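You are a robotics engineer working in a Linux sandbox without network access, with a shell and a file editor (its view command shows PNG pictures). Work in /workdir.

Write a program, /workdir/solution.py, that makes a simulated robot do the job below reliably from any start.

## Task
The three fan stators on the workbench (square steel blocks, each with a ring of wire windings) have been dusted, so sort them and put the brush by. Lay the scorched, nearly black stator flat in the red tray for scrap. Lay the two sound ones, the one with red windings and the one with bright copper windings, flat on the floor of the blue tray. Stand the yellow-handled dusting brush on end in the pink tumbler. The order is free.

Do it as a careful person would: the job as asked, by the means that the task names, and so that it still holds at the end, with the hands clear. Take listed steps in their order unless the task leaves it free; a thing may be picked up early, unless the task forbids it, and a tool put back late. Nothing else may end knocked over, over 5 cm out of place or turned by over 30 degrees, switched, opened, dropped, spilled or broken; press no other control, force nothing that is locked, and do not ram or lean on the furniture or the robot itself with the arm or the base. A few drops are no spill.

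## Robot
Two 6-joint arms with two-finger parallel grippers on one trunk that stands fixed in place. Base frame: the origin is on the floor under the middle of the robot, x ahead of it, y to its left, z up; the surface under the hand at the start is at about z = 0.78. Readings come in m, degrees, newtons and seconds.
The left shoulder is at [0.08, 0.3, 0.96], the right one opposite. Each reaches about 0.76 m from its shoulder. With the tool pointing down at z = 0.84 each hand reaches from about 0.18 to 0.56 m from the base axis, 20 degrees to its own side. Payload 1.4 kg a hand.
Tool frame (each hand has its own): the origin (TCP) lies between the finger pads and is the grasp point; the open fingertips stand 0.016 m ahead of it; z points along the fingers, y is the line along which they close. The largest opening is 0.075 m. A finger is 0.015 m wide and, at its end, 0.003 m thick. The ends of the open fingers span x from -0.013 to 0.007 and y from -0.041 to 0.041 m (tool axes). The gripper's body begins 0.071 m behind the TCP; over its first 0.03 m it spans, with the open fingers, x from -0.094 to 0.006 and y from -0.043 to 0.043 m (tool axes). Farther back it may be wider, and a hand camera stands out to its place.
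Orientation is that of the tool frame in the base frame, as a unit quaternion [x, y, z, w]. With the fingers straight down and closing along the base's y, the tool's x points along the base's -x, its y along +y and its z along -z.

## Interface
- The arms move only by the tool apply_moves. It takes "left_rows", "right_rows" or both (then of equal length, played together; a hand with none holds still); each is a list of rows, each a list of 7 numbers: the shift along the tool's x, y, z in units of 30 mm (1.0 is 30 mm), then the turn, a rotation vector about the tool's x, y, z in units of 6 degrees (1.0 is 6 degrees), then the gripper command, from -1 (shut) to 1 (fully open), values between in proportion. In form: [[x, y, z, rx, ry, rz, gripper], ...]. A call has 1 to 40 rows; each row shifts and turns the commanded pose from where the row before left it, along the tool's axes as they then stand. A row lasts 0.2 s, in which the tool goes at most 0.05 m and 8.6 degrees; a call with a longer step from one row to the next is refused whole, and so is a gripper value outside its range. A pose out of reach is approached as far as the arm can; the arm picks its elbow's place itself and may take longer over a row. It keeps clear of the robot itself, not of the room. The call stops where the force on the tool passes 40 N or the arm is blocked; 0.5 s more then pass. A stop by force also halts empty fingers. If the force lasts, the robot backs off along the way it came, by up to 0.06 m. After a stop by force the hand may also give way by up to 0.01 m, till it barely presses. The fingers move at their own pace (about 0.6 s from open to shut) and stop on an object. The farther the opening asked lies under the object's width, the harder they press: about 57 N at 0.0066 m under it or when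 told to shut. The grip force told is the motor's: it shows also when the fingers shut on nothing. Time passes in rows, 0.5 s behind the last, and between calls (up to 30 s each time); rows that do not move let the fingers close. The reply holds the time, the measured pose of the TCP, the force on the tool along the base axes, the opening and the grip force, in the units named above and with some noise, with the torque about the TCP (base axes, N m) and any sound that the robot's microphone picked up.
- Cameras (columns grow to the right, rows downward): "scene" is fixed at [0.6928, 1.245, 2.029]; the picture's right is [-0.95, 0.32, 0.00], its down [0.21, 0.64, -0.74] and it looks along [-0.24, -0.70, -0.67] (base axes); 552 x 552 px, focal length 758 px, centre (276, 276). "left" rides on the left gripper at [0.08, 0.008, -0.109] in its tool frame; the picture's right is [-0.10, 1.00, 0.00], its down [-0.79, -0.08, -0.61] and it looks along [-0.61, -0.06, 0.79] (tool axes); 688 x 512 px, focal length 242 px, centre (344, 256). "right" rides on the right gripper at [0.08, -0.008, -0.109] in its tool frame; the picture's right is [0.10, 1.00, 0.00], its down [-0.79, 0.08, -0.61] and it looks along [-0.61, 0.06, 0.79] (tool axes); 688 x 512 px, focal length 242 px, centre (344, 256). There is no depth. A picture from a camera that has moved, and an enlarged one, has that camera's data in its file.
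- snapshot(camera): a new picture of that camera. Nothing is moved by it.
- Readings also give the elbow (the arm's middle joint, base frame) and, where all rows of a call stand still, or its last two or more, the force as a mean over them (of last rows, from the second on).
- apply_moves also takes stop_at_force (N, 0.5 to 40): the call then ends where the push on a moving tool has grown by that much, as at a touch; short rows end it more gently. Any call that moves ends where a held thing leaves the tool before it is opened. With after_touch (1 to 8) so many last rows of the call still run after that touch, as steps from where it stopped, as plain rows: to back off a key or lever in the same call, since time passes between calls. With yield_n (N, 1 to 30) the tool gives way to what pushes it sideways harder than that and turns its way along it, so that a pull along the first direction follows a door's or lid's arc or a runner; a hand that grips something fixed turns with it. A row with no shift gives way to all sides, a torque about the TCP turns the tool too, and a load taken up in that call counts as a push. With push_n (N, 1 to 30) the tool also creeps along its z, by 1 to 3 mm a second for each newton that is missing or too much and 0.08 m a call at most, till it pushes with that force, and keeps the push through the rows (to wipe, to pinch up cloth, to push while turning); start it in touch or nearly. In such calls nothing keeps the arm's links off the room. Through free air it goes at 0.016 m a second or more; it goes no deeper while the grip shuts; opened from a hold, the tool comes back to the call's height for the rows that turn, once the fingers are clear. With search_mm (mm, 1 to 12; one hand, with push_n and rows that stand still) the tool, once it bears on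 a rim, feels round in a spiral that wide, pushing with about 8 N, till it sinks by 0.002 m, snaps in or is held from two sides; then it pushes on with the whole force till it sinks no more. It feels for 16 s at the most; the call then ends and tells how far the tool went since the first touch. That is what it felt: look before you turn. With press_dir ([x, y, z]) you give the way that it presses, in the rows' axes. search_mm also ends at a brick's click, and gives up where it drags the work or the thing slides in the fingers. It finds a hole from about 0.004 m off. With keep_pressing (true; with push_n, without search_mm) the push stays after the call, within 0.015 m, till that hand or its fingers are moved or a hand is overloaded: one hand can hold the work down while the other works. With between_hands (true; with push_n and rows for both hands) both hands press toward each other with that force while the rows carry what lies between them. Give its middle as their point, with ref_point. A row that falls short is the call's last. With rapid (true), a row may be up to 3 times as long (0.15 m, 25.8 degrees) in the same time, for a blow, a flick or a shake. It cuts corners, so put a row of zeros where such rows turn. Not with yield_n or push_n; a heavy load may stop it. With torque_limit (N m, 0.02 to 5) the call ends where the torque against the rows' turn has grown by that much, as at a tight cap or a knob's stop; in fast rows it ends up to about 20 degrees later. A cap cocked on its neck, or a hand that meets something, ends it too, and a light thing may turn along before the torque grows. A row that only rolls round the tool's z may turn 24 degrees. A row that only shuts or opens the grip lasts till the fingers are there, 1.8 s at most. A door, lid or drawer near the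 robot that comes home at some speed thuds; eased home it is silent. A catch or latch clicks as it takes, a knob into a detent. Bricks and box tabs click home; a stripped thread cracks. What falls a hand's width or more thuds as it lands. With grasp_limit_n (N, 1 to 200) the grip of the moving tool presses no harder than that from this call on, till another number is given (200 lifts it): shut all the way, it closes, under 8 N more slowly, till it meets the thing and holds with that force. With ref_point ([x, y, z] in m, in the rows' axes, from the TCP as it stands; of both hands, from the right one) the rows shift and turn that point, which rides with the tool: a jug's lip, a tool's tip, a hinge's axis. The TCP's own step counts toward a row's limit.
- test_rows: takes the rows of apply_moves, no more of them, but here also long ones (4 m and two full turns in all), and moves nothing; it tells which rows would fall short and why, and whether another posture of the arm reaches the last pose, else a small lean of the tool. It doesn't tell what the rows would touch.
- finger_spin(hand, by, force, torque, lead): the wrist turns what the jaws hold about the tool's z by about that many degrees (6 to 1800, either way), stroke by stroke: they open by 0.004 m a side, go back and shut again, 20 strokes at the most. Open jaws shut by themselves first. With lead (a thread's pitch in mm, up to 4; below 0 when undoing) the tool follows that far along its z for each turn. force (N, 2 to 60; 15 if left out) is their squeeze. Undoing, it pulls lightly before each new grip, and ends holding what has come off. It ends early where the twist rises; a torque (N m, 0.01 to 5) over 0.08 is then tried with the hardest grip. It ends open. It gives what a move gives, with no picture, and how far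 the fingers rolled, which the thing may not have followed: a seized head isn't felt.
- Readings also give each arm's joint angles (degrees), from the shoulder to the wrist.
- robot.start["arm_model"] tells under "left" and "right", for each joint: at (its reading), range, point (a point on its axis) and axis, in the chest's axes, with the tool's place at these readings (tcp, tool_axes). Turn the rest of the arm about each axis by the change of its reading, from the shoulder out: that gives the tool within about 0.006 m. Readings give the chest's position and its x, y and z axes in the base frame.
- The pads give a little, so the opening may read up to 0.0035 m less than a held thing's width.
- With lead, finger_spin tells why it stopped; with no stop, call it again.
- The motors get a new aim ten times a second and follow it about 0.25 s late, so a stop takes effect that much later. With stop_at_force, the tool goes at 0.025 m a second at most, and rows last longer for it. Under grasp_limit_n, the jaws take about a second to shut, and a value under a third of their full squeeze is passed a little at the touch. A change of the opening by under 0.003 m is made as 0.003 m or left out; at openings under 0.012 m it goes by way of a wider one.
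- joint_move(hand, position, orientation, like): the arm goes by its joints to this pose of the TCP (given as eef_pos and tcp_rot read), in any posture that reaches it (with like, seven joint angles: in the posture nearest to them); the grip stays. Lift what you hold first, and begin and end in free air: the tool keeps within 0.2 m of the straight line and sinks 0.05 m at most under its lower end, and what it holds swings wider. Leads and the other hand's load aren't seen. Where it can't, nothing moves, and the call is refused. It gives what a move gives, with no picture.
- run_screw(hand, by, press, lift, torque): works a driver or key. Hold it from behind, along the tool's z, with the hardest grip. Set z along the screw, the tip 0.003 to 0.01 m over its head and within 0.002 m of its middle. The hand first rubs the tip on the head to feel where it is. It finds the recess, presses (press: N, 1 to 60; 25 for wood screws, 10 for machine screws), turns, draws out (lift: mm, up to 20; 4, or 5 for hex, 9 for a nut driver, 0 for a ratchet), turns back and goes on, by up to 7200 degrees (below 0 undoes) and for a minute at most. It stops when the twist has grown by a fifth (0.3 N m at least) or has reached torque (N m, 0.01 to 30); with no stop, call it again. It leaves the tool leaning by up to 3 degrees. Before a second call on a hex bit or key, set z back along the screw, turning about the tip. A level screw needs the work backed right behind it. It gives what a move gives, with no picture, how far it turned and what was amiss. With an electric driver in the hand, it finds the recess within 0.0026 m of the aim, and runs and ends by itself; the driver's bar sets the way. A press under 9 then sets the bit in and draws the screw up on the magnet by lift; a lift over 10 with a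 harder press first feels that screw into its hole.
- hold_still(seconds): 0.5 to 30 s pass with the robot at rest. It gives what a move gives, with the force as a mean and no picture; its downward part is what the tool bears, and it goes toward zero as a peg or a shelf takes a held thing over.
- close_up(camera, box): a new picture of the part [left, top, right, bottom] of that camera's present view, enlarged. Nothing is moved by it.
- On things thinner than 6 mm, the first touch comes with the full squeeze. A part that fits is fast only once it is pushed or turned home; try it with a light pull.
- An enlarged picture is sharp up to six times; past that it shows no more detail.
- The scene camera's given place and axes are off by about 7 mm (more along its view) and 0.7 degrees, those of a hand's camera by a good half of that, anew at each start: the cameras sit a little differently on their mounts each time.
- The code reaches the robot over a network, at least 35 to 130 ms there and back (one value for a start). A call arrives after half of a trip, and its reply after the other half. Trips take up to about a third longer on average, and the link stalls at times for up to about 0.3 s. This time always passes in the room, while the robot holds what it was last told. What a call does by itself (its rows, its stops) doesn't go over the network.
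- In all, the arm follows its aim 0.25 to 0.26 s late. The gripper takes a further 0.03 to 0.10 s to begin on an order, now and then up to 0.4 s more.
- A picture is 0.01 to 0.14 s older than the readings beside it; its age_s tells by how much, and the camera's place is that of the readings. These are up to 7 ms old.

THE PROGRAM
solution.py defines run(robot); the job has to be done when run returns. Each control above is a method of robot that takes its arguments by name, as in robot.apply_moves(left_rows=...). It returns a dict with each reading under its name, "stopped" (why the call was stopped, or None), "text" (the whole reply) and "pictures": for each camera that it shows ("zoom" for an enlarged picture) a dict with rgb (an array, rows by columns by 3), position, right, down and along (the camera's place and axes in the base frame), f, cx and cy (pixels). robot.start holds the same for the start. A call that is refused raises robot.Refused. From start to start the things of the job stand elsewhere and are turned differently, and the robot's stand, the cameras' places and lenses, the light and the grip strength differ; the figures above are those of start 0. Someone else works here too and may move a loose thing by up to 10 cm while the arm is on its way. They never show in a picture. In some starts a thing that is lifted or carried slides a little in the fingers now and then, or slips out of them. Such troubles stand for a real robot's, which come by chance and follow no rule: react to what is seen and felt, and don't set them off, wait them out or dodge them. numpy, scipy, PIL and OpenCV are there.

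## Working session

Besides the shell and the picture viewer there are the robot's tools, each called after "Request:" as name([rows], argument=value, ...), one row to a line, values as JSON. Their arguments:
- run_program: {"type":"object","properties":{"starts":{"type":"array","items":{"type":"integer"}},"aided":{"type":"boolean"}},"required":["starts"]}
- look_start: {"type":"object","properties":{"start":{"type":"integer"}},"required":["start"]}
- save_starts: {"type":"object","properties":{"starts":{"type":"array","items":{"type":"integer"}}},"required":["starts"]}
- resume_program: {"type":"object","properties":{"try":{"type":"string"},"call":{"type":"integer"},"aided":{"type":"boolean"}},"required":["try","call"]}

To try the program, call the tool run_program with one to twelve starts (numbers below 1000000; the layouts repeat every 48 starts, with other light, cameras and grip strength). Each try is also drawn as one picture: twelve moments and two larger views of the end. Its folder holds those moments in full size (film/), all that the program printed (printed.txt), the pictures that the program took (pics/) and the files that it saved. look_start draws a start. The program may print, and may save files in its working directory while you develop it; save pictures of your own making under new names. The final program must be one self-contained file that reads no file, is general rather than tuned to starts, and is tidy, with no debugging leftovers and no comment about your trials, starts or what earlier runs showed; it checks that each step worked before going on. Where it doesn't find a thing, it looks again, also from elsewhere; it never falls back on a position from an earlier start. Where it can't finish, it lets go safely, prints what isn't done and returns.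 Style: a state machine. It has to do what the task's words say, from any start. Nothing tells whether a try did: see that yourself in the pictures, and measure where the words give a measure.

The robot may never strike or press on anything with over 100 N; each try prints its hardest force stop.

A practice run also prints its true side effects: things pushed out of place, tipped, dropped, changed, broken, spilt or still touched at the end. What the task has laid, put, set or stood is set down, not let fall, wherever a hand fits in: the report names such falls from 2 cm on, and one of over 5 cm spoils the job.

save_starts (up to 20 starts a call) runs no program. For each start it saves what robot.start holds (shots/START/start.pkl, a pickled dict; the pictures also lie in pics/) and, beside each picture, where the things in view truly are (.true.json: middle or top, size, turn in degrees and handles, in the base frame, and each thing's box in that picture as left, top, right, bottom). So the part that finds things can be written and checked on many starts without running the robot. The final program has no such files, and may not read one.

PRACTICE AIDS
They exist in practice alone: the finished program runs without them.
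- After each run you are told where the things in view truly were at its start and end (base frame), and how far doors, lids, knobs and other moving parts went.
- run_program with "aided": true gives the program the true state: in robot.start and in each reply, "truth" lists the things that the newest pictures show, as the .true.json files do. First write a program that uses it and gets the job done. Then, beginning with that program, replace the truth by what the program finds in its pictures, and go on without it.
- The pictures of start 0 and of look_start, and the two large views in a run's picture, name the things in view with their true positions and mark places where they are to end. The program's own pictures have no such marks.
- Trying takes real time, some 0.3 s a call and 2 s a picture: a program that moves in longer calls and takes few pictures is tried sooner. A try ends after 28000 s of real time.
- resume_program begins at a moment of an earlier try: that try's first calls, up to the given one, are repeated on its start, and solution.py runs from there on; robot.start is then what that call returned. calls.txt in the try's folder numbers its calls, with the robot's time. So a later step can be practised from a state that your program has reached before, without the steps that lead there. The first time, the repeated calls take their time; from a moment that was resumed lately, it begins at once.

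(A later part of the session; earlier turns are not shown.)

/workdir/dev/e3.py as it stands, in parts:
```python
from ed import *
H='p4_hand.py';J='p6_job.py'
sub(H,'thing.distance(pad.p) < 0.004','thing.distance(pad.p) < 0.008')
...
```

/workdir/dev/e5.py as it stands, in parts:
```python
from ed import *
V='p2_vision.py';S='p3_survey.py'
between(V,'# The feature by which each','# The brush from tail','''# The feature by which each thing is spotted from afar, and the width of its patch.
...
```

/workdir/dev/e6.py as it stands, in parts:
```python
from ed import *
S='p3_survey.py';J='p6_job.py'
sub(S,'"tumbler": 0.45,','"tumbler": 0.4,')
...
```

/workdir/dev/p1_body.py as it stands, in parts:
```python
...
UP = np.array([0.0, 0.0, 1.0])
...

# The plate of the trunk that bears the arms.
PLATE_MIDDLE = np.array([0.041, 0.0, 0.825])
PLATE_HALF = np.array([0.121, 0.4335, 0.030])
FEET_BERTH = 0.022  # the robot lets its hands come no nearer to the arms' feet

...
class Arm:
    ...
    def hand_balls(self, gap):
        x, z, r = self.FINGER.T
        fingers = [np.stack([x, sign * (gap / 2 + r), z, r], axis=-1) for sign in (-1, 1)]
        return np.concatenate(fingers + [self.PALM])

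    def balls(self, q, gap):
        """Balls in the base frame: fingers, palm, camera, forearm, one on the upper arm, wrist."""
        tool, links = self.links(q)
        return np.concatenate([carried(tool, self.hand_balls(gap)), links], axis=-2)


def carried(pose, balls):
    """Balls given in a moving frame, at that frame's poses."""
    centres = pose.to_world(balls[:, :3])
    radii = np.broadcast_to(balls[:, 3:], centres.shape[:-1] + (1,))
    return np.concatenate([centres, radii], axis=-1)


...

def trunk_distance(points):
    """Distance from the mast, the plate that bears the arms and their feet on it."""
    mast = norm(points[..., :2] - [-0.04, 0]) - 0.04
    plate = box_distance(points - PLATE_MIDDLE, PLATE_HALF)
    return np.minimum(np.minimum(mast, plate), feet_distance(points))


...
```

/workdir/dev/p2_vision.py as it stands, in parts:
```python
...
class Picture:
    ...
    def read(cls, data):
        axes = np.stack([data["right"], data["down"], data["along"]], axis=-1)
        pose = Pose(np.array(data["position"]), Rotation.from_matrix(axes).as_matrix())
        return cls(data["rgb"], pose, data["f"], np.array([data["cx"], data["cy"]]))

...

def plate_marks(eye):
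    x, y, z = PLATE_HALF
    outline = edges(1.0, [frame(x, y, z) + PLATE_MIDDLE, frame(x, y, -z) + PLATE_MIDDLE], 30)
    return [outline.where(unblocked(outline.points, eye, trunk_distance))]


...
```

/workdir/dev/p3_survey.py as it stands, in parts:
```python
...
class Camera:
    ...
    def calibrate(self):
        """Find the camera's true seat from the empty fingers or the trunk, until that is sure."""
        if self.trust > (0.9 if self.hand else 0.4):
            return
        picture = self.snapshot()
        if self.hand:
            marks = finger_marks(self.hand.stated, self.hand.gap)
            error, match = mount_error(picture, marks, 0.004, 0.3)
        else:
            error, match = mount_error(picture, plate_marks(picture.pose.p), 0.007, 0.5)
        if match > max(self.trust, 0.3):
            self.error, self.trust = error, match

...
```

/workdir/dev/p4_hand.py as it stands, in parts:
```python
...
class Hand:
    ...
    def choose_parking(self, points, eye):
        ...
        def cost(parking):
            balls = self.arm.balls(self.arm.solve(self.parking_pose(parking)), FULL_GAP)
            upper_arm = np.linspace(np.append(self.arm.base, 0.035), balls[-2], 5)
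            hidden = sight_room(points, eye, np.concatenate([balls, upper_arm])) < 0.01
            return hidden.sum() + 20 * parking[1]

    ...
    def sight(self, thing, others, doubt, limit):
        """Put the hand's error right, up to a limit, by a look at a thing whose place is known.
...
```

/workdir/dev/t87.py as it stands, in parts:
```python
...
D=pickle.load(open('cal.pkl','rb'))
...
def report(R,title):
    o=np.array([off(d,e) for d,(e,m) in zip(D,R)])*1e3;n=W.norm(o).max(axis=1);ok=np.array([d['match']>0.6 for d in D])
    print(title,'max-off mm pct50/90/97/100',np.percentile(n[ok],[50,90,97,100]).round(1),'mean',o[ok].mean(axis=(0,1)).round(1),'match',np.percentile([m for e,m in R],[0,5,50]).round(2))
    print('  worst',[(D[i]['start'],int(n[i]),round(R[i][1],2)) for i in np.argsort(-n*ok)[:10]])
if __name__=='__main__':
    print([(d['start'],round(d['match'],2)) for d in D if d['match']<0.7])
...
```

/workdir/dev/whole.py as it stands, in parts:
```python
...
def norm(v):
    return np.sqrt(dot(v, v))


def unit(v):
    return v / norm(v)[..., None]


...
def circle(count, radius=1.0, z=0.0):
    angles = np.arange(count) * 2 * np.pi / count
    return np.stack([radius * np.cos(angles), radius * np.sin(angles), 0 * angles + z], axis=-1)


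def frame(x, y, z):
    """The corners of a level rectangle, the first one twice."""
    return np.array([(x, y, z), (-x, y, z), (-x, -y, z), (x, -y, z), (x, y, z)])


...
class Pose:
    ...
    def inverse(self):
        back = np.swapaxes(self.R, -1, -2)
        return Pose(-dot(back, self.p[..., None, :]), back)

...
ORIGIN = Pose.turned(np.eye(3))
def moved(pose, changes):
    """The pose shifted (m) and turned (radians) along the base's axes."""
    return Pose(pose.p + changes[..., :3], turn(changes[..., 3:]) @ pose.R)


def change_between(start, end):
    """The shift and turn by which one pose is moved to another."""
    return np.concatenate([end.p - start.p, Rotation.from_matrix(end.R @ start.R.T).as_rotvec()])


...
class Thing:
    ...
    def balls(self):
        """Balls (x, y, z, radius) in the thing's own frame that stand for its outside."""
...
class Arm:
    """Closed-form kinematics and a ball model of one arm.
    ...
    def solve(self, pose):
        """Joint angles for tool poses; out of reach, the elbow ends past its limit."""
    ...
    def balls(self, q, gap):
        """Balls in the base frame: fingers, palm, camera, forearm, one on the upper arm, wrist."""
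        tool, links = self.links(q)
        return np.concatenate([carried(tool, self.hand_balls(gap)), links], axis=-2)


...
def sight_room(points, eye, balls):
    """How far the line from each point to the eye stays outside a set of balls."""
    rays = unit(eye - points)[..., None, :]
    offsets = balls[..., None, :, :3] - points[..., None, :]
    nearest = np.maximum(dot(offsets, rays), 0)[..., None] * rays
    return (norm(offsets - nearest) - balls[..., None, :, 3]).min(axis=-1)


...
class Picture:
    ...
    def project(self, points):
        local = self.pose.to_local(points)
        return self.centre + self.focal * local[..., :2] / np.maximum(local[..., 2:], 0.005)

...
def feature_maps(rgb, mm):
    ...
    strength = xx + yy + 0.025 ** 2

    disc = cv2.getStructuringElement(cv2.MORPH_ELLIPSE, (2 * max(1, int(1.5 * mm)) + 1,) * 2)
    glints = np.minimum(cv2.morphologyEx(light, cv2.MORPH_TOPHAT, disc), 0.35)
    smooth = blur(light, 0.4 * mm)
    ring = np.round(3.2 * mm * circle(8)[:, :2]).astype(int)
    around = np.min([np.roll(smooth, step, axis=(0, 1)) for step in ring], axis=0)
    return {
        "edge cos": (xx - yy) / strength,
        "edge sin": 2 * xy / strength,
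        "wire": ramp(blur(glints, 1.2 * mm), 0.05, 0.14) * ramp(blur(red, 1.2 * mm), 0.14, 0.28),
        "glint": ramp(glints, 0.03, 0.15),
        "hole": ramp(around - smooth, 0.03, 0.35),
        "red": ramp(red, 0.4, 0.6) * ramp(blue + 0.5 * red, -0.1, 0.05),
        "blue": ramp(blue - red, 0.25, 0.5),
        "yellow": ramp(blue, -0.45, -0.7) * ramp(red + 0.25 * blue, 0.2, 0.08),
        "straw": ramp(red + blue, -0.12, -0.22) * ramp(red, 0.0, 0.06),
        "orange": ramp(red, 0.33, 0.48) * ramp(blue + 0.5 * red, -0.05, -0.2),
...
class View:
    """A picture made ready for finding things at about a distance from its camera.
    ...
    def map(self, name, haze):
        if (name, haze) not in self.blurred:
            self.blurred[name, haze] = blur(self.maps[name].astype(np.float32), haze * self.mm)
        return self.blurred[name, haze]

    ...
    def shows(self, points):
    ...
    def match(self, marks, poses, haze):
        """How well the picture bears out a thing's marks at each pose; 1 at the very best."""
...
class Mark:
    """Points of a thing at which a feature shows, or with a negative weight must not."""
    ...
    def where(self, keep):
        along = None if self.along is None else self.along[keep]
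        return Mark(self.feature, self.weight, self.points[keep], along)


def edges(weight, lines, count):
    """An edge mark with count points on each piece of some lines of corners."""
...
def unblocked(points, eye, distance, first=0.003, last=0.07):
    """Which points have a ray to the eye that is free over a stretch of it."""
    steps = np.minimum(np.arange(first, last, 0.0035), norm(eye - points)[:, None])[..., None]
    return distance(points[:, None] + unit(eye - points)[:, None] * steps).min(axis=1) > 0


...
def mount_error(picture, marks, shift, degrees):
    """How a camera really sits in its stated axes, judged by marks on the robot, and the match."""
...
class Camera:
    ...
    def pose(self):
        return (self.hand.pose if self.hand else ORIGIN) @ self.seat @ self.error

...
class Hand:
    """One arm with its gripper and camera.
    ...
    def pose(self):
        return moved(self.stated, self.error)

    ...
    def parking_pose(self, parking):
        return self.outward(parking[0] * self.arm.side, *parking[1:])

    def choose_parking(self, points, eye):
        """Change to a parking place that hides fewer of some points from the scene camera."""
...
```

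View /workdir/view/mast.png

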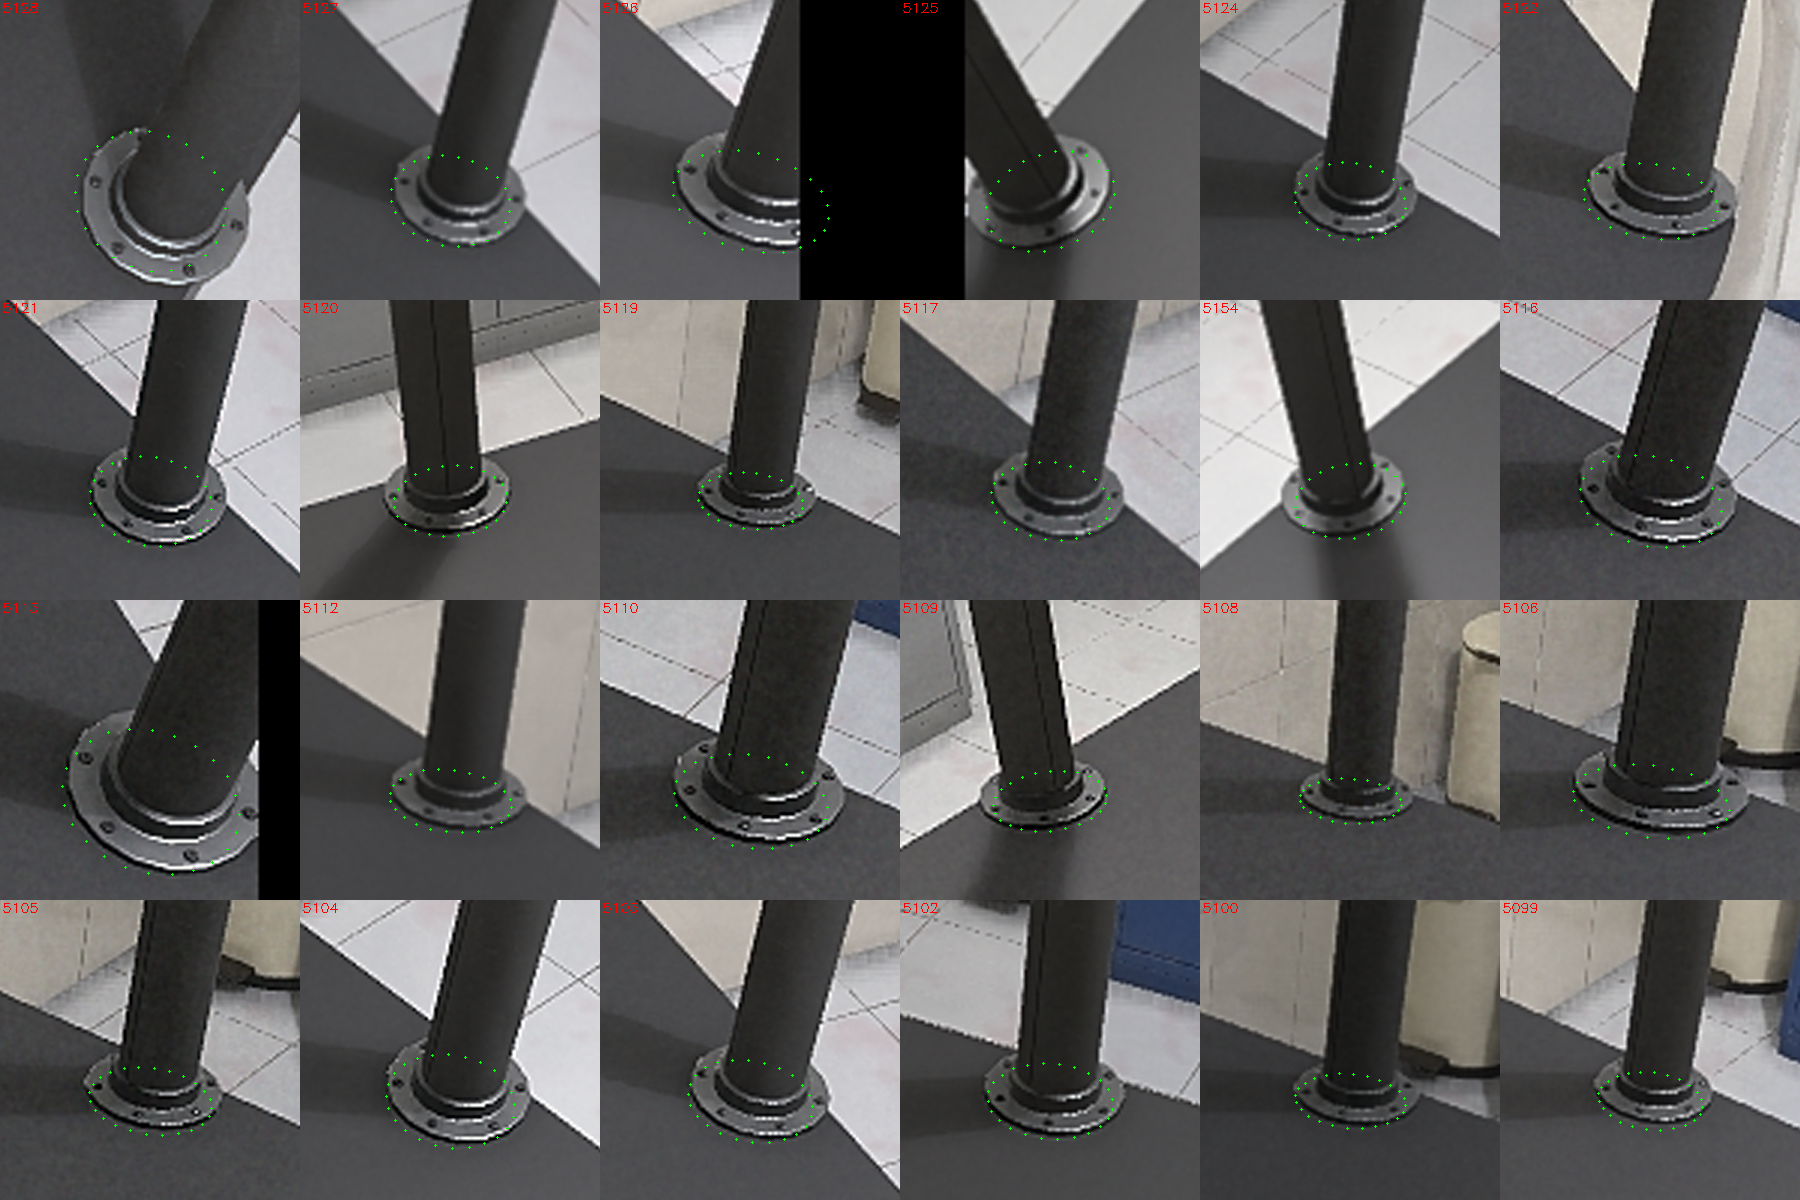

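```bash
cd /workdir/dev; cat > t88.py <<'E'
from t87 import *
V=[]
for d in D[:90]:
    if d['match']<0.7: continue
    P=replace(d['P'],pose=d['P'].pose@d['ref'])
    v=W.View(P,W.norm(P.pose.p-[0,0,.85]));v.maps={k:v.maps[k] for k in('edge cos','edge sin')};V.append(v)
I=W.ORIGIN[None]
def flange(v,x,r,z):
    ring=W.circle(32,r,z)+[x,0,0];m=W.edges(1.0,[np.concatenate([ring,ring[:1]])],1)
    m=m.where(W.unblocked(m.points,v.eye,lambda p:W.norm(p[...,:2]-[x,0])-0.03,last=0.2));m=m.where(v.shows(m.points))
    return v.match([m],I,0.4/v.mm)[0] if len(m.points)>8 else np.nan
def mast(v,x,r):
    a=W.unit(np.cross(v.eye-[x,0,0],W.UP));m=W.edges(1.0,[np.array([[x,0,.89],[x,0,1.1]])+s*r*a for s in(-1,1)],15);m=m.where(v.shows(m.points))
    return v.match([m],I,0.4/v.mm)[0] if len(m.points)>8 else np.nan
from scipy.optimize import minimize
r=minimize(lambda a:-np.nanmean([flange(v,*a/1e3) for v in V]),[-44,43,859],method='Nelder-Mead',options=dict(initial_simplex=np.array([-44,43,859])+np.vstack([np.zeros(3),2*np.eye(3)]),xatol=.1,fatol=1e-3));print(r.x,r.fun)
r=minimize(lambda a:-np.nanmean([mast(v,*a/1e3) for v in V]),[-44,23],method='Nelder-Mead',options=dict(initial_simplex=np.array([-44,23])+np.vstack([np.zeros(2),2*np.eye(2)]),xatol=.1,fatol=1e-3));print(r.x,r.fun)
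E
OMP_NUM_THREADS=1 OPENBLAS_NUM_THREADS=1 timeout 560 python3 t88.py
```

```text
[-45.14687119  44.19947295 862.13925929] -0.7768472583030445
[-46.84436035  24.07885742] -0.9433043990033947
```

```bash
cd /workdir/dev; cat > t89.py <<'E'
from t87 import *
MAST=np.array([-0.046,0,0.862])
def arms(d):
    out=[]
    for side in(1,-1):
        h=W.Hand.__new__(W.Hand);h.arm=W.Arm(side);h.parking=h.PARKINGS[0]
        h.choose_parking(W.WORK_AREA,d['P'].pose.p)
        b=h.arm.balls(h.arm.solve(h.parking_pose(h.parking)),W.FULL_GAP)
        out+=[b,np.linspace(np.append(h.arm.base,0.035),b[-2],5)]
    return np.concatenate(out)
def trunk_marks(eye,wp,wm,wf):
    x,y,z=W.PLATE_HALF
    plate=W.edges(wp,[W.frame(x,y,z)+W.PLATE_MIDDLE,W.frame(x,y,-z)+W.PLATE_MIDDLE],30)
    across=W.unit(np.cross(eye-MAST,W.UP))
    mast=W.edges(wm,[MAST+s*0.024*across+np.outer([0.03,0.24],W.UP) for s in(-1,1)],15)
    ring=MAST+W.circle(32,0.044)
    fl=W.edges(wf,[np.concatenate([ring,ring[:1]])],1)
    fl=fl.where(W.unblocked(fl.points,eye,lambda p:W.norm(p[...,:2]-MAST[:2])-0.03,last=0.2))
    return [plate.where(W.unblocked(plate.points,eye,W.trunk_distance)),mast,fl]
def variant(args):
    i,w,mask,merge=args;d=D[i];P=d['P']
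    marks=trunk_marks(P.pose.p,*w)
    if mask:
        b=arms(d);marks=[m.where(W.sight_room(m.points,P.pose.p,b)>0.005) for m in marks]
    if merge:
        marks=[W.Mark('edge',1.0,np.concatenate([m.points for m in marks]),np.concatenate([m.along for m in marks]))]
    else:
        px=lambda m:((P.project(m.points)>1)&(P.project(m.points)<551)).all(axis=-1)
        marks=[replace(m,weight=m.weight*min(1,px(m).sum()/12)) for m in marks if px(m).any()]
    return W.mount_error(P,marks,0.007,0.5)
if __name__=='__main__':
    with Pool(2) as p:
        for w,mask,merge in (((1,1,1),0,1),((1,1,1),1,1),((.7,.15,.15),0,0),((.7,.15,.15),1,0)):
            report(p.map(variant,[(i,w,mask,merge) for i in range(len(D))]),f'{w} mask {mask} merge {merge}')
E
OMP_NUM_THREADS=1 OPENBLAS_NUM_THREADS=1 timeout 570 python3 t89.py | sed 's/np.float64//g'
```

```text
(1, 1, 1) mask 0 merge 1 max-off mm pct50/90/97/100 [ 2.5  4.7  6.8 12.2] mean [-0.1  0. ] match [0.47 0.66 0.81]
  worst [(132, 12, (0.66)), (5092, 9, (0.81)), (5105, 7, (0.79)), (188, 7, (0.83)), (106, 7, (0.68)), (5119, 6, (0.73)), (399, 6, (0.8)), (272, 5, (0.83)), (5061, 5, (0.84)), (5006, 5, (0.84))]
(1, 1, 1) mask 1 merge 1 max-off mm pct50/90/97/100 [ 2.4  5.   6.8 11.2] mean [-0.1  0. ] match [0.66 0.8  0.87]
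  worst [(132, 11, (0.81)), (5092, 10, (0.89)), (106, 7, (0.72)), (5105, 7, (0.86)), (5119, 7, (0.78)), (274, 6, (0.83)), (272, 6, (0.88)), (188, 6, (0.89)), (399, 6, (0.84)), (5006, 5, (0.9))]
(0.7, 0.15, 0.15) mask 0 merge 0 max-off mm pct50/90/97/100 [ 2.5  4.6  6.8 13.2] mean [-0.1  0.1] match [0.46 0.67 0.81]
  worst [(132, 13, (0.62)), (5092, 9, (0.81)), (5105, 7, (0.79)), (188, 7, (0.83)), (106, 7, (0.68)), (5119, 7, (0.74)), (399, 6, (0.79)), (272, 6, (0.83)), (5061, 5, (0.83)), (5006, 5, (0.84))]
(0.7, 0.15, 0.15) mask 1 merge 0 max-off mm pct50/90/97/100 [ 2.5  4.9  6.7 12.1] mean [-0.2  0.1] match [0.57 0.77 0.87]
  worst [(132, 12, (0.65)), (5092, 10, (0.88)), (106, 7, (0.71)), (5105, 7, (0.86)), (274, 6, (0.67)), (5119, 6, (0.79)), (272, 6, (0.87)), (188, 6, (0.88)), (399, 6, (0.84)), (5006, 5, (0.89))]
```

```bash
cd /workdir/dev; cat > t90.py <<'E'
from t89 import *
import t87
E=np.array([W.change_between(W.ORIGIN,d['ref']) for d in D if d['match']>0.6])
rng=np.random.default_rng(int(sys.argv[1]))
sd=np.array([.007,.007,.012,*np.radians([.55]*3)])*1.2
for d in D:
    true=d['P'].pose@d['ref'];e=W.moved(W.ORIGIN,rng.normal(size=6)*sd)
    d['P']=replace(d['P'],pose=true@e.inverse());d['ref']=e
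if __name__=='__main__':
    print(E.std(axis=0)[:3].round(4),np.degrees(E.std(axis=0)[3:]).round(2))
    report([(W.ORIGIN,0)]*len(D),'stated')
    with Pool(2) as p:
        report(p.map(base,D),'v5')
        for w,mask,merge in (((1,1,1),0,1),((1,1,1),1,1),((.7,.15,.15),1,0)):
            report(p.map(variant,[(i,w,mask,merge) for i in range(len(D))]),f'{w} mask {mask} merge {merge}')
E
OMP_NUM_THREADS=1 OPENBLAS_NUM_THREADS=1 timeout 570 python3 t90.py 1 | sed 's/np.float64//g'
```

```text
[0.0035 0.0037 0.0072] [0.39 0.4  0.39]
stated max-off mm pct50/90/97/100 [24.8 46.5 56.7 89.2] mean [0.5 0.2] match [0. 0. 0.]
  worst [(5122, 89, 0), (293, 68, 0), (5103, 66, 0), (5015, 64, 0), (5042, 60, 0), (283, 57, 0), (296, 56, 0), (111, 55, 0), (5065, 54, 0), (265, 54, 0)]
v5 max-off mm pct50/90/97/100 [ 4.5  8.7 12.4 47.6] mean [ 0.1 -0.6] match [0.42 0.59 0.77]
  worst [(5065, 47, (0.58)), (249, 44, (0.43)), (5128, 37, (0.6)), (303, 19, (0.62)), (5017, 17, (0.82)), (5106, 13, (0.8)), (301, 11, (0.76)), (5105, 11, (0.77)), (5062, 11, (0.83)), (265, 10, (0.64))]
(1, 1, 1) mask 0 merge 1 max-off mm pct50/90/97/100 [ 3.9  6.9  9.5 11.4] mean [-0.2 -0.3] match [0.5  0.64 0.8 ]
  worst [(132, 11, (0.64)), (109, 11, (0.73)), (5003, 11, (0.84)), (399, 10, (0.79)), (303, 10, (0.64)), (5017, 9, (0.81)), (425, 9, (0.77)), (265, 9, (0.68)), (5093, 9, (0.76)), (301, 9, (0.79))]
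(1, 1, 1) mask 1 merge 1 max-off mm pct50/90/97/100 [ 3.9  7.   9.2 11.6] mean [-0.3 -0.2] match [0.67 0.75 0.86]
  worst [(109, 11, (0.79)), (5003, 11, (0.9)), (399, 11, (0.84)), (265, 10, (0.71)), (425, 9, (0.82)), (274, 9, (0.82)), (132, 9, (0.8)), (5017, 9, (0.83)), (303, 8, (0.8)), (5109, 8, (0.81))]
(0.7, 0.15, 0.15) mask 1 merge 0 max-off mm pct50/90/97/100 [ 4.   7.   9.3 11.8] mean [-0.3 -0.2] match [0.59 0.71 0.86]
  worst [(109, 11, (0.79)), (5003, 11, (0.89)), (399, 11, (0.83)), (265, 10, (0.71)), (132, 9, (0.69)), (5017, 9, (0.83)), (425, 9, (0.82)), (303, 9, (0.8)), (274, 8, (0.63)), (5093, 7, (0.83))]
```

```bash
cd /workdir/dev; python3 - <<'E'
import re
def sub(f,a,b):
    s=open(f).read();assert s.count(a)==1,(f,a,s.count(a));open(f,'w').write(s.replace(a,b))
sub('p1_body.py','''# The plate of the trunk that bears the arms.
PLATE_MIDDLE = np.array([0.041, 0.0, 0.825])
PLATE_HALF = np.array([0.121, 0.4335, 0.030])
''','''# The trunk: the plate that bears the arms, and the mast that stands on it with a flange.
PLATE_MIDDLE = np.array([0.041, 0.0, 0.825])
PLATE_HALF = np.array([0.121, 0.4335, 0.030])
MAST_FOOT = np.array([-0.046, 0.0, 0.862])
MAST_RADIUS, FLANGE_RADIUS = 0.024, 0.044
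''')
sub('p1_body.py','''        return np.concatenate([carried(tool, self.hand_balls(gap)), links], axis=-2)
''','''        return np.concatenate([carried(tool, self.hand_balls(gap)), links], axis=-2)

    def filled_in(self, balls):
        """The balls of one posture, and more of them along the upper arm."""
        return np.concatenate([balls, np.linspace(np.append(self.base, 0.035), balls[-2], 5)])
''')
sub('p1_body.py','''def trunk_distance(points):
    """Distance from the mast, the plate that bears the arms and their feet on it."""
    mast = norm(points[..., :2] - [-0.04, 0]) - 0.04
''','''def trunk_distance(points, mast_radius=FLANGE_RADIUS):
    """Distance from the mast, the plate that bears the arms and their feet on it."""
    mast = norm(points[..., :2] - MAST_FOOT[:2]) - mast_radius
''')
sub('p2_vision.py','''def plate_marks(eye):
    x, y, z = PLATE_HALF
    outline = edges(1.0, [frame(x, y, z) + PLATE_MIDDLE, frame(x, y, -z) + PLATE_MIDDLE], 30)
    return [outline.where(unblocked(outline.points, eye, trunk_distance))]
''','''def trunk_marks(eye, arm_balls):
    """The edges of the plate, the mast and its flange, as far as the robot itself leaves them in sight."""
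    x, y, z = PLATE_HALF
    across, flange = MAST_RADIUS * unit(np.cross(eye - MAST_FOOT, UP)), circle(32, FLANGE_RADIUS)
    parts = [edges(1.0, [PLATE_MIDDLE + frame(x, y, z), PLATE_MIDDLE + frame(x, y, -z)], 30),
             edges(1.0, [MAST_FOOT + sign * across + np.outer([0.03, 0.24], UP) for sign in (-1, 1)], 15),
             edges(1.0, [MAST_FOOT + np.concatenate([flange, flange[:1]])], 1)]
    points = np.concatenate([part.points for part in parts])
    shown = unblocked(points, eye, lambda p: trunk_distance(p, MAST_RADIUS - 0.001), last=0.2)
    shown &= sight_room(points, eye, arm_balls) > 0.005
    return [Mark("edge", 1.0, points, np.concatenate([part.along for part in parts])).where(shown)]
''')
sub('p3_survey.py','(0.9 if self.hand else 0.4)','(0.9 if self.hand else 0.65)')
sub('p3_survey.py','''            error, match = mount_error(picture, plate_marks(picture.pose.p), 0.007, 0.5)
''','''            balls = np.concatenate([hand.arm.filled_in(hand.balls()) for hand in self.watched])
            error, match = mount_error(picture, trunk_marks(picture.pose.p, balls), 0.007, 0.5)
''')
sub('p4_hand.py','''            upper_arm = np.linspace(np.append(self.arm.base, 0.035), balls[-2], 5)
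            hidden = sight_room(points, eye, np.concatenate([balls, upper_arm])) < 0.01
''','''            hidden = sight_room(points, eye, self.arm.filled_in(balls)) < 0.01
''')
E
python3 build.py final; cat > t91.py <<'E'
from t89 import *
def new(i):
    d=D[i];P=d['P'];return W.mount_error(P,W.trunk_marks(P.pose.p,arms(d)),0.007,0.5)
if __name__=='__main__':
    with Pool(2) as p: R=p.map(new,range(len(D)))
    report(R,'v6');print(np.abs(off(D[0],R[0][0])).max(),R[0][1],D[0]['start'])
E
OMP_NUM_THREADS=1 OPENBLAS_NUM_THREADS=1 timeout 570 python3 t91.py | sed 's/np.float64//g'; awk 'length>110' ../solution.py | wc -l; python3 -m pyflakes ../solution.py 2>&1 | head
```

```text
2002 lines
v6 max-off mm pct50/90/97/100 [ 2.9  5.5  6.7 14. ] mean [-0.2  0.3] match [0.66 0.8  0.88]
  worst [(132, 14, (0.85)), (5092, 12, (0.88)), (5105, 9, (0.86)), (106, 7, (0.71)), (188, 7, (0.89)), (5030, 6, (0.88)), (171, 6, (0.84)), (272, 6, (0.88)), (5119, 6, (0.78)), (399, 6, (0.85))]
0.0014970599101372106 0.6991317309092394 5128
0
python3.13: No module named pyflakes
```

```bash
cd /workdir/dev; cat p5_plan.py
```

```text
from p4_hand import *
#--

# ---------------------------------------------------------------- planning

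OPENINGS = {"stator": FULL_GAP, "brush": 0.052}
HOVER = 0.07
LAST_LOOK = {"stator": 0.035, "brush": 0.025}
DETOUR_COST = 1.5
TIPPING_COST = 5.0


def copies(thing):
    """The turns about its own axes that leave a thing's shape the same."""
    spin, flip = grid([0.0, 90.0, 180.0, 270.0] if thing.kind == "stator" else [0.0], [0.0, 180.0])
    return Pose.turned(about(2, spin) @ about(0, flip))


def grips_for(thing):
    """Tool poses in the thing's frame, and what speaks against each."""
    if thing.kind == "stator":
        lean, offset = grid(np.arange(-50, 61, 5.0), [0.0, 0.016])
        places = np.stack([-np.sign(lean) * offset, 0 * lean, 0 * lean + 0.004], axis=-1)
        return Pose(places, tool_axes(0 * lean, lean)), (lean / 45) ** 2 + 0.7 * (offset > 0)
    heading, lean, along = grid([0.0, 180.0], np.arange(-25, 41, 5.0), [-0.042, 0.036])
    axes = tool_axes(heading, lean)
    tips = np.stack([along, 0 * along, 0.006 * np.abs(np.sin(np.radians(lean))) - 0.005], axis=-1)
    return Pose(tips - 0.016 * axes[..., 2], axes), (lean / 45) ** 2 + 4.5 * (along < 0)


def hooks_for(stator):
    """Tool poses in a stator's frame with the shut fingertips in its bore, and their costs."""
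    heading, lean = grid(np.arange(0, 90, 15.0), np.arange(20, 61, 5.0))
    axes = tool_axes(heading, lean)
    tips = about(2, heading) @ [-0.002, 0, stator.half[2] - 0.009]
    return Pose(tips - 0.016 * axes[..., 2], axes), 0.5 * (lean / 45) ** 2


@dataclass
class Site:
    """Poses in which a thing is taken up or set down, in a container or on the bench."""
    poses: Pose
    costs: np.ndarray
    container: Thing = None

    @property
    def in_tumbler(self):
        return bool(self.container) and self.container.kind == "tumbler"

    @property
    def rise(self):
        """How far over its pose a thing is clear of the container's walls."""
        return 2 * self.container.half[2] + 0.02 if self.container else HOVER


@dataclass
class Move:
    name: str
    hand: Hand
    pick: Pose
    grip: Pose
    site: Site
    cost: float
    action: str = "GRASP"  # or DRAG or TIP

    @property
    def manner(self):
        return "DIRECT" if self.site.container else self.action


class Planner:
    """Chooses hand, grip and place for one thing.

    A whim adds chance to the costs, so that what has failed is not simply repeated.
    """

    def __init__(self, name, things, overview, whim, tight=False):
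        self.name, self.things, self.overview, self.whim = name, things, overview, whim
        self.tight = tight  # whether next to no room will do
        self.others = [thing for thing in things.values() if thing.name != name]
        self.model = Thing(name, ORIGIN)
        self.grips, self.against = grips_for(self.model)

    def goal_site(self):
        container = self.things[GOALS[self.name]]
        if container.kind == "tumbler":
            spin, end, lean = grid(np.arange(0, 360, 10.0), [-90.0, 90.0], [-8.0, 0.0, 8.0])
            turns = about(2, spin) @ about(1, end + lean)
            out = self.model.half[0] - container.half[2] + TUMBLER_FLOOR + 0.005
            poses = Pose(container.pose.p - out * turns[..., 0] * np.sign(end)[:, None], turns)
            return Site(poses, 0.6 * (lean != 0), container)
        spare = container.half[:2] - 0.046
        x, y, spin = grid(np.linspace(-1, 1, 9) * spare[0], np.linspace(-1, 1, 5) * spare[1],
                          np.arange(0, 90, 15.0))
        height = 0 * x + TRAY_FLOOR - container.half[2] + self.model.half[2]
        poses = container.pose @ Pose(np.stack([x, y, height], axis=-1), about(2, spin))
        room = clearance(carried(poses, self.model.balls()), self.others)
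        costs = 3 * ramp(room, 0.03, 0) ** 2
        mates = [name for name in STATORS if name != self.name and GOALS[name] == container.name]
        if any(name not in self.things or not container.holds(self.things[name]) for name in mates):
            gaps = np.maximum(np.abs(x[:, None] - x), np.abs(y[:, None] - y)) - 2 * self.model.half[0]
            costs += 2 * (costs + 3 * ramp(gaps, 0.03, 0) ** 2).min(axis=1)  # room for the next one
        best = [i for i in np.argsort(costs)[:90] if room[i] > (0.004 if self.tight else 0.007)]
        return self.all_ways(poses[best], costs[best], container)

    def room_at(self, poses):
        """The room round the thing at poses on the bench or in its tray; none where these aren't bare."""
        balls = carried(poses, self.model.balls())
        ground = (balls[..., None, :3] * [1, 1, 0] + circle(4, 0.02, BENCH)).reshape(len(balls), -1, 3)
        bare = self.overview.sample("wood", self.overview.picture.project(ground), 5.0) > 0.6
        if self.name in self.things:
            itself = np.append(self.things[self.name].pose.p, norm(self.model.half) + 0.008)
            bare |= sight_room(ground, self.overview.eye, itself[None]) < 0
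        in_tray = floor_at(poses.p, self.others) > BENCH
        return np.where(bare.all(axis=1) | in_tray, clearance(balls, self.others), 0)

    def bench_site(self):
        """Bare places on the bench, to change the grip or the hand at."""
        span = 90 if self.model.kind == "stator" else 360
        x, y, spin = grid(np.arange(0.28, 0.57, 0.04), np.arange(-0.24, 0.25, 0.04), np.arange(0, span, 30.0))
        poses = Pose(np.stack([x, y, 0 * x + BENCH + self.model.half[2]], axis=-1), about(2, spin))
        room = self.room_at(poses)
        good = np.flatnonzero((room > 0.02) & (floor_at(poses.p, self.others) == BENCH))
        good = good[::len(good) // 150 + 1]
        return self.all_ways(poses[good], ramp(room[good], 0.05, 0.02))

    def all_ways(self, poses, costs, container=None):
        alike = copies(self.model)
        return Site((poses[:, None] @ alike).flat(), np.repeat(costs, len(alike.p)), container)

    def table(self, arm, site, grips, gap=None):
        """The cost of each grip at each pose of a site; infinite where the hand can't be there."""
        tools = site.poses[:, None] @ grips
        low, high = arm.solve(tools), arm.solve(tools.shifted(site.rise * UP))
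        slack = np.minimum(arm.slack(low), arm.slack(high))
        able = (slack > (0 if self.tight else 4)) & (tools.R[..., 2, 2] < (0.5 if site.in_tumbler else -0.3))
        balls = arm.balls(low[able], OPENINGS[self.model.kind] if gap is None else gap)
        bulky = np.ones(balls.shape[-2], bool)
        bulky[:2 * len(arm.FINGER)] = np.tile(arm.FINGER[:, 1] < -0.03, 2)
        height = lowest(balls[:, bulky]) - BENCH
        room = np.minimum(clearance(balls, self.others, 0.0 if self.tight else 0.007), height)
        elbow = np.degrees(np.minimum(low[able], high[able])[:, 2])
        slant = np.abs(tools.R[able][:, 2, 1])  # jaws that close up a slope flip a leaning stator
        cost = (1.5 * ramp(slack[able], 20, 0) ** 2 + 4 * ramp(elbow, 60, 38) ** 2
                + 3 * ramp(room, 0.025, 0) ** 2 + 0.5 * ramp(height, 0.04, 0.02) + 20 * slant ** 2)
        if site.in_tumbler:
            watched = site.container.pose.p + np.concatenate(
                [circle(4, 0.03, 0.05), np.outer([0.08, 0.11, 0.14], UP)])
            hidden = sight_room(watched, self.overview.eye, arm.balls(high[able], 0.025)) < 0.008
            cost += 5 * hidden.mean(axis=-1)
        costs = np.full(able.shape, np.inf)
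        costs[able] = np.where(room > (0 if self.tight else 0.005), cost, np.inf)
        return costs + site.costs[:, None]

    def poking_table(self, arm, site, grips):
        """The same for fingers that come down open, for the camera's sake, and shut after the last look."""
        over = replace(site, poses=site.poses.shifted(LAST_LOOK["stator"] * UP))
        return np.maximum(self.table(arm, over, grips), self.table(arm, site, grips, 0.0))

    def start_site(self):
        return self.all_ways(self.things[self.name].pose[None], [0.0])

    def least(self, arm, site):
        """The least cost of each grip anywhere at a site."""
        return self.table(arm, site, self.grips).min(axis=0, initial=np.inf)

    def goal_is_full(self, hands):
        return not any(np.isfinite(self.least(hand.arm, self.goal_site())).any() for hand in hands)

    def with_onward(self, site, hands):
        """The site with the cost added of going on from each of its places to the goal."""
        goal, ways = self.goal_site(), len(copies(self.model).p)
        onward = np.min([self.table(hand.arm, site, self.grips) + self.against + self.least(hand.arm, goal)
                         for hand in hands], axis=(0, 2))
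        return replace(site, costs=np.repeat(onward.reshape(-1, ways).min(axis=1), ways) + DETOUR_COST)

    def carrying(self, hands, site):
        """The cheapest move of each hand that carries the thing to a site."""
        start = self.start_site()
        for hand in hands:
            costs = self.table(hand.arm, start, self.grips) + self.against + self.least(hand.arm, site)
            costs += self.whim(costs.shape)
            way, grip = np.unravel_index(costs.argmin(), costs.shape)
            yield Move(self.name, hand, start.poses[way], self.grips[grip], site, costs.min())

    def dragging(self, hands):
        """The cheapest move of each hand that draws a stator by its bore to where it can be gripped."""
        thing, start = self.things[self.name], self.start_site()
        lengths = np.arange(0.03, 0.13, 0.015)
        poses = thing.pose.shifted(np.multiply.outer(lengths, circle(24)).reshape(-1, 3))
        room = self.room_at(poses).reshape(len(lengths), -1)
        passable = np.minimum.accumulate(room > np.minimum(0.2 * lengths, 0.012)[:, None])
        free = (passable & (room > 0.012)).ravel()
        ends = self.all_ways(poses[free], ramp(room.ravel()[free], 0.04, 0.012))
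        onward = self.with_onward(ends, hands).costs
        hooks, against = hooks_for(thing)
        shifts = ends.poses.p - thing.pose.p
        pulling = dot((ends.poses[:, None] @ hooks).R[..., 2], shifts[:, None]) < 0
        for hand in hands if free.any() else ():
            first, last = self.poking_table(hand.arm, start, hooks), self.table(hand.arm, ends, hooks, 0.0)
            along = np.zeros((free.size,) + first.shape)
            along[free] = np.maximum(first, last.reshape((-1,) + first.shape))
            worst = np.maximum.accumulate(along.reshape(len(lengths), -1)).reshape(along.shape)[free]
            costs = worst.reshape(last.shape) + last + against + (onward + 8 * norm(shifts))[:, None]
            costs = np.where(pulling, costs, np.inf) + self.whim(costs.shape)
            end, hook = np.unravel_index(costs.argmin(), costs.shape)
            yield Move(self.name, hand, ends.poses[end].shifted(-shifts[end]), hooks[hook],
                       Site(ends.poses[end], None), costs.min(), "DRAG")

    def tipping(self, hands):
        """Moves that tip a stator on edge over: the fingertips set in behind its top and rise with it."""
        thing = self.things[self.name]
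        top, ahead = thing.pose.p + thing.half[0] * UP, unit(thing.pose.R[:, 2] * [1, 1, 0])
        axes = tool_axes(*grid(np.arange(0, 360, 30.0), [0.0, 15.0, 30.0]))
        pokes = Pose(-0.016 * axes[..., 2], axes)
        for hand, way, depth in product(hands, (ahead, -ahead), (0.02, 0.01)):
            room = self.room_at(thing.pose.shifted(np.outer(np.arange(0.01, 0.07, 0.01), way)))
            tips = top + np.outer([-thing.half[2] - 0.009, 0.024], way) + np.outer([-depth, 0.008], UP)
            stroke = Site(ORIGIN.shifted(tips), np.zeros(2))
            costs = self.poking_table(hand.arm, stroke, pokes).max(axis=0) + np.abs(axes[..., 0] @ way)
            costs += TIPPING_COST + 6 * (room <= 0).mean() - 50 * depth + self.whim(costs.shape)
            yield Move(self.name, hand, stroke.poses[0], pokes[costs.argmin()],
                       Site(stroke.poses[1], None), costs.min(), "TIP")

    def direct_moves(self, hands):
        return list(self.carrying(hands, self.goal_site()))

    def detours(self, hands):
        """Moves to a better place, from where the thing then goes to its goal."""
        thing, moves = self.things[self.name], []
        if not self.things[GOALS[self.name]].holds(thing):
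            moves += self.carrying(hands, self.with_onward(self.bench_site(), hands))
        if thing.kind == "stator":
            moves += self.tipping(hands) if thing.on_edge else self.dragging(hands)
        return moves

    def best_place(self, hand, site):
        """The pose at a site in which a hand best sets down what it holds, or None."""
        grip = hand.held.pose.inverse()
        way = norm(hand.arm.solve(site.poses @ grip) - hand.arm.solve(hand.stated))
        costs = self.table(hand.arm, site, grip[None])[:, 0] + 0.25 * way + self.whim(way.shape)
        return site.poses[costs.argmin()] if np.isfinite(costs).any() else None
```

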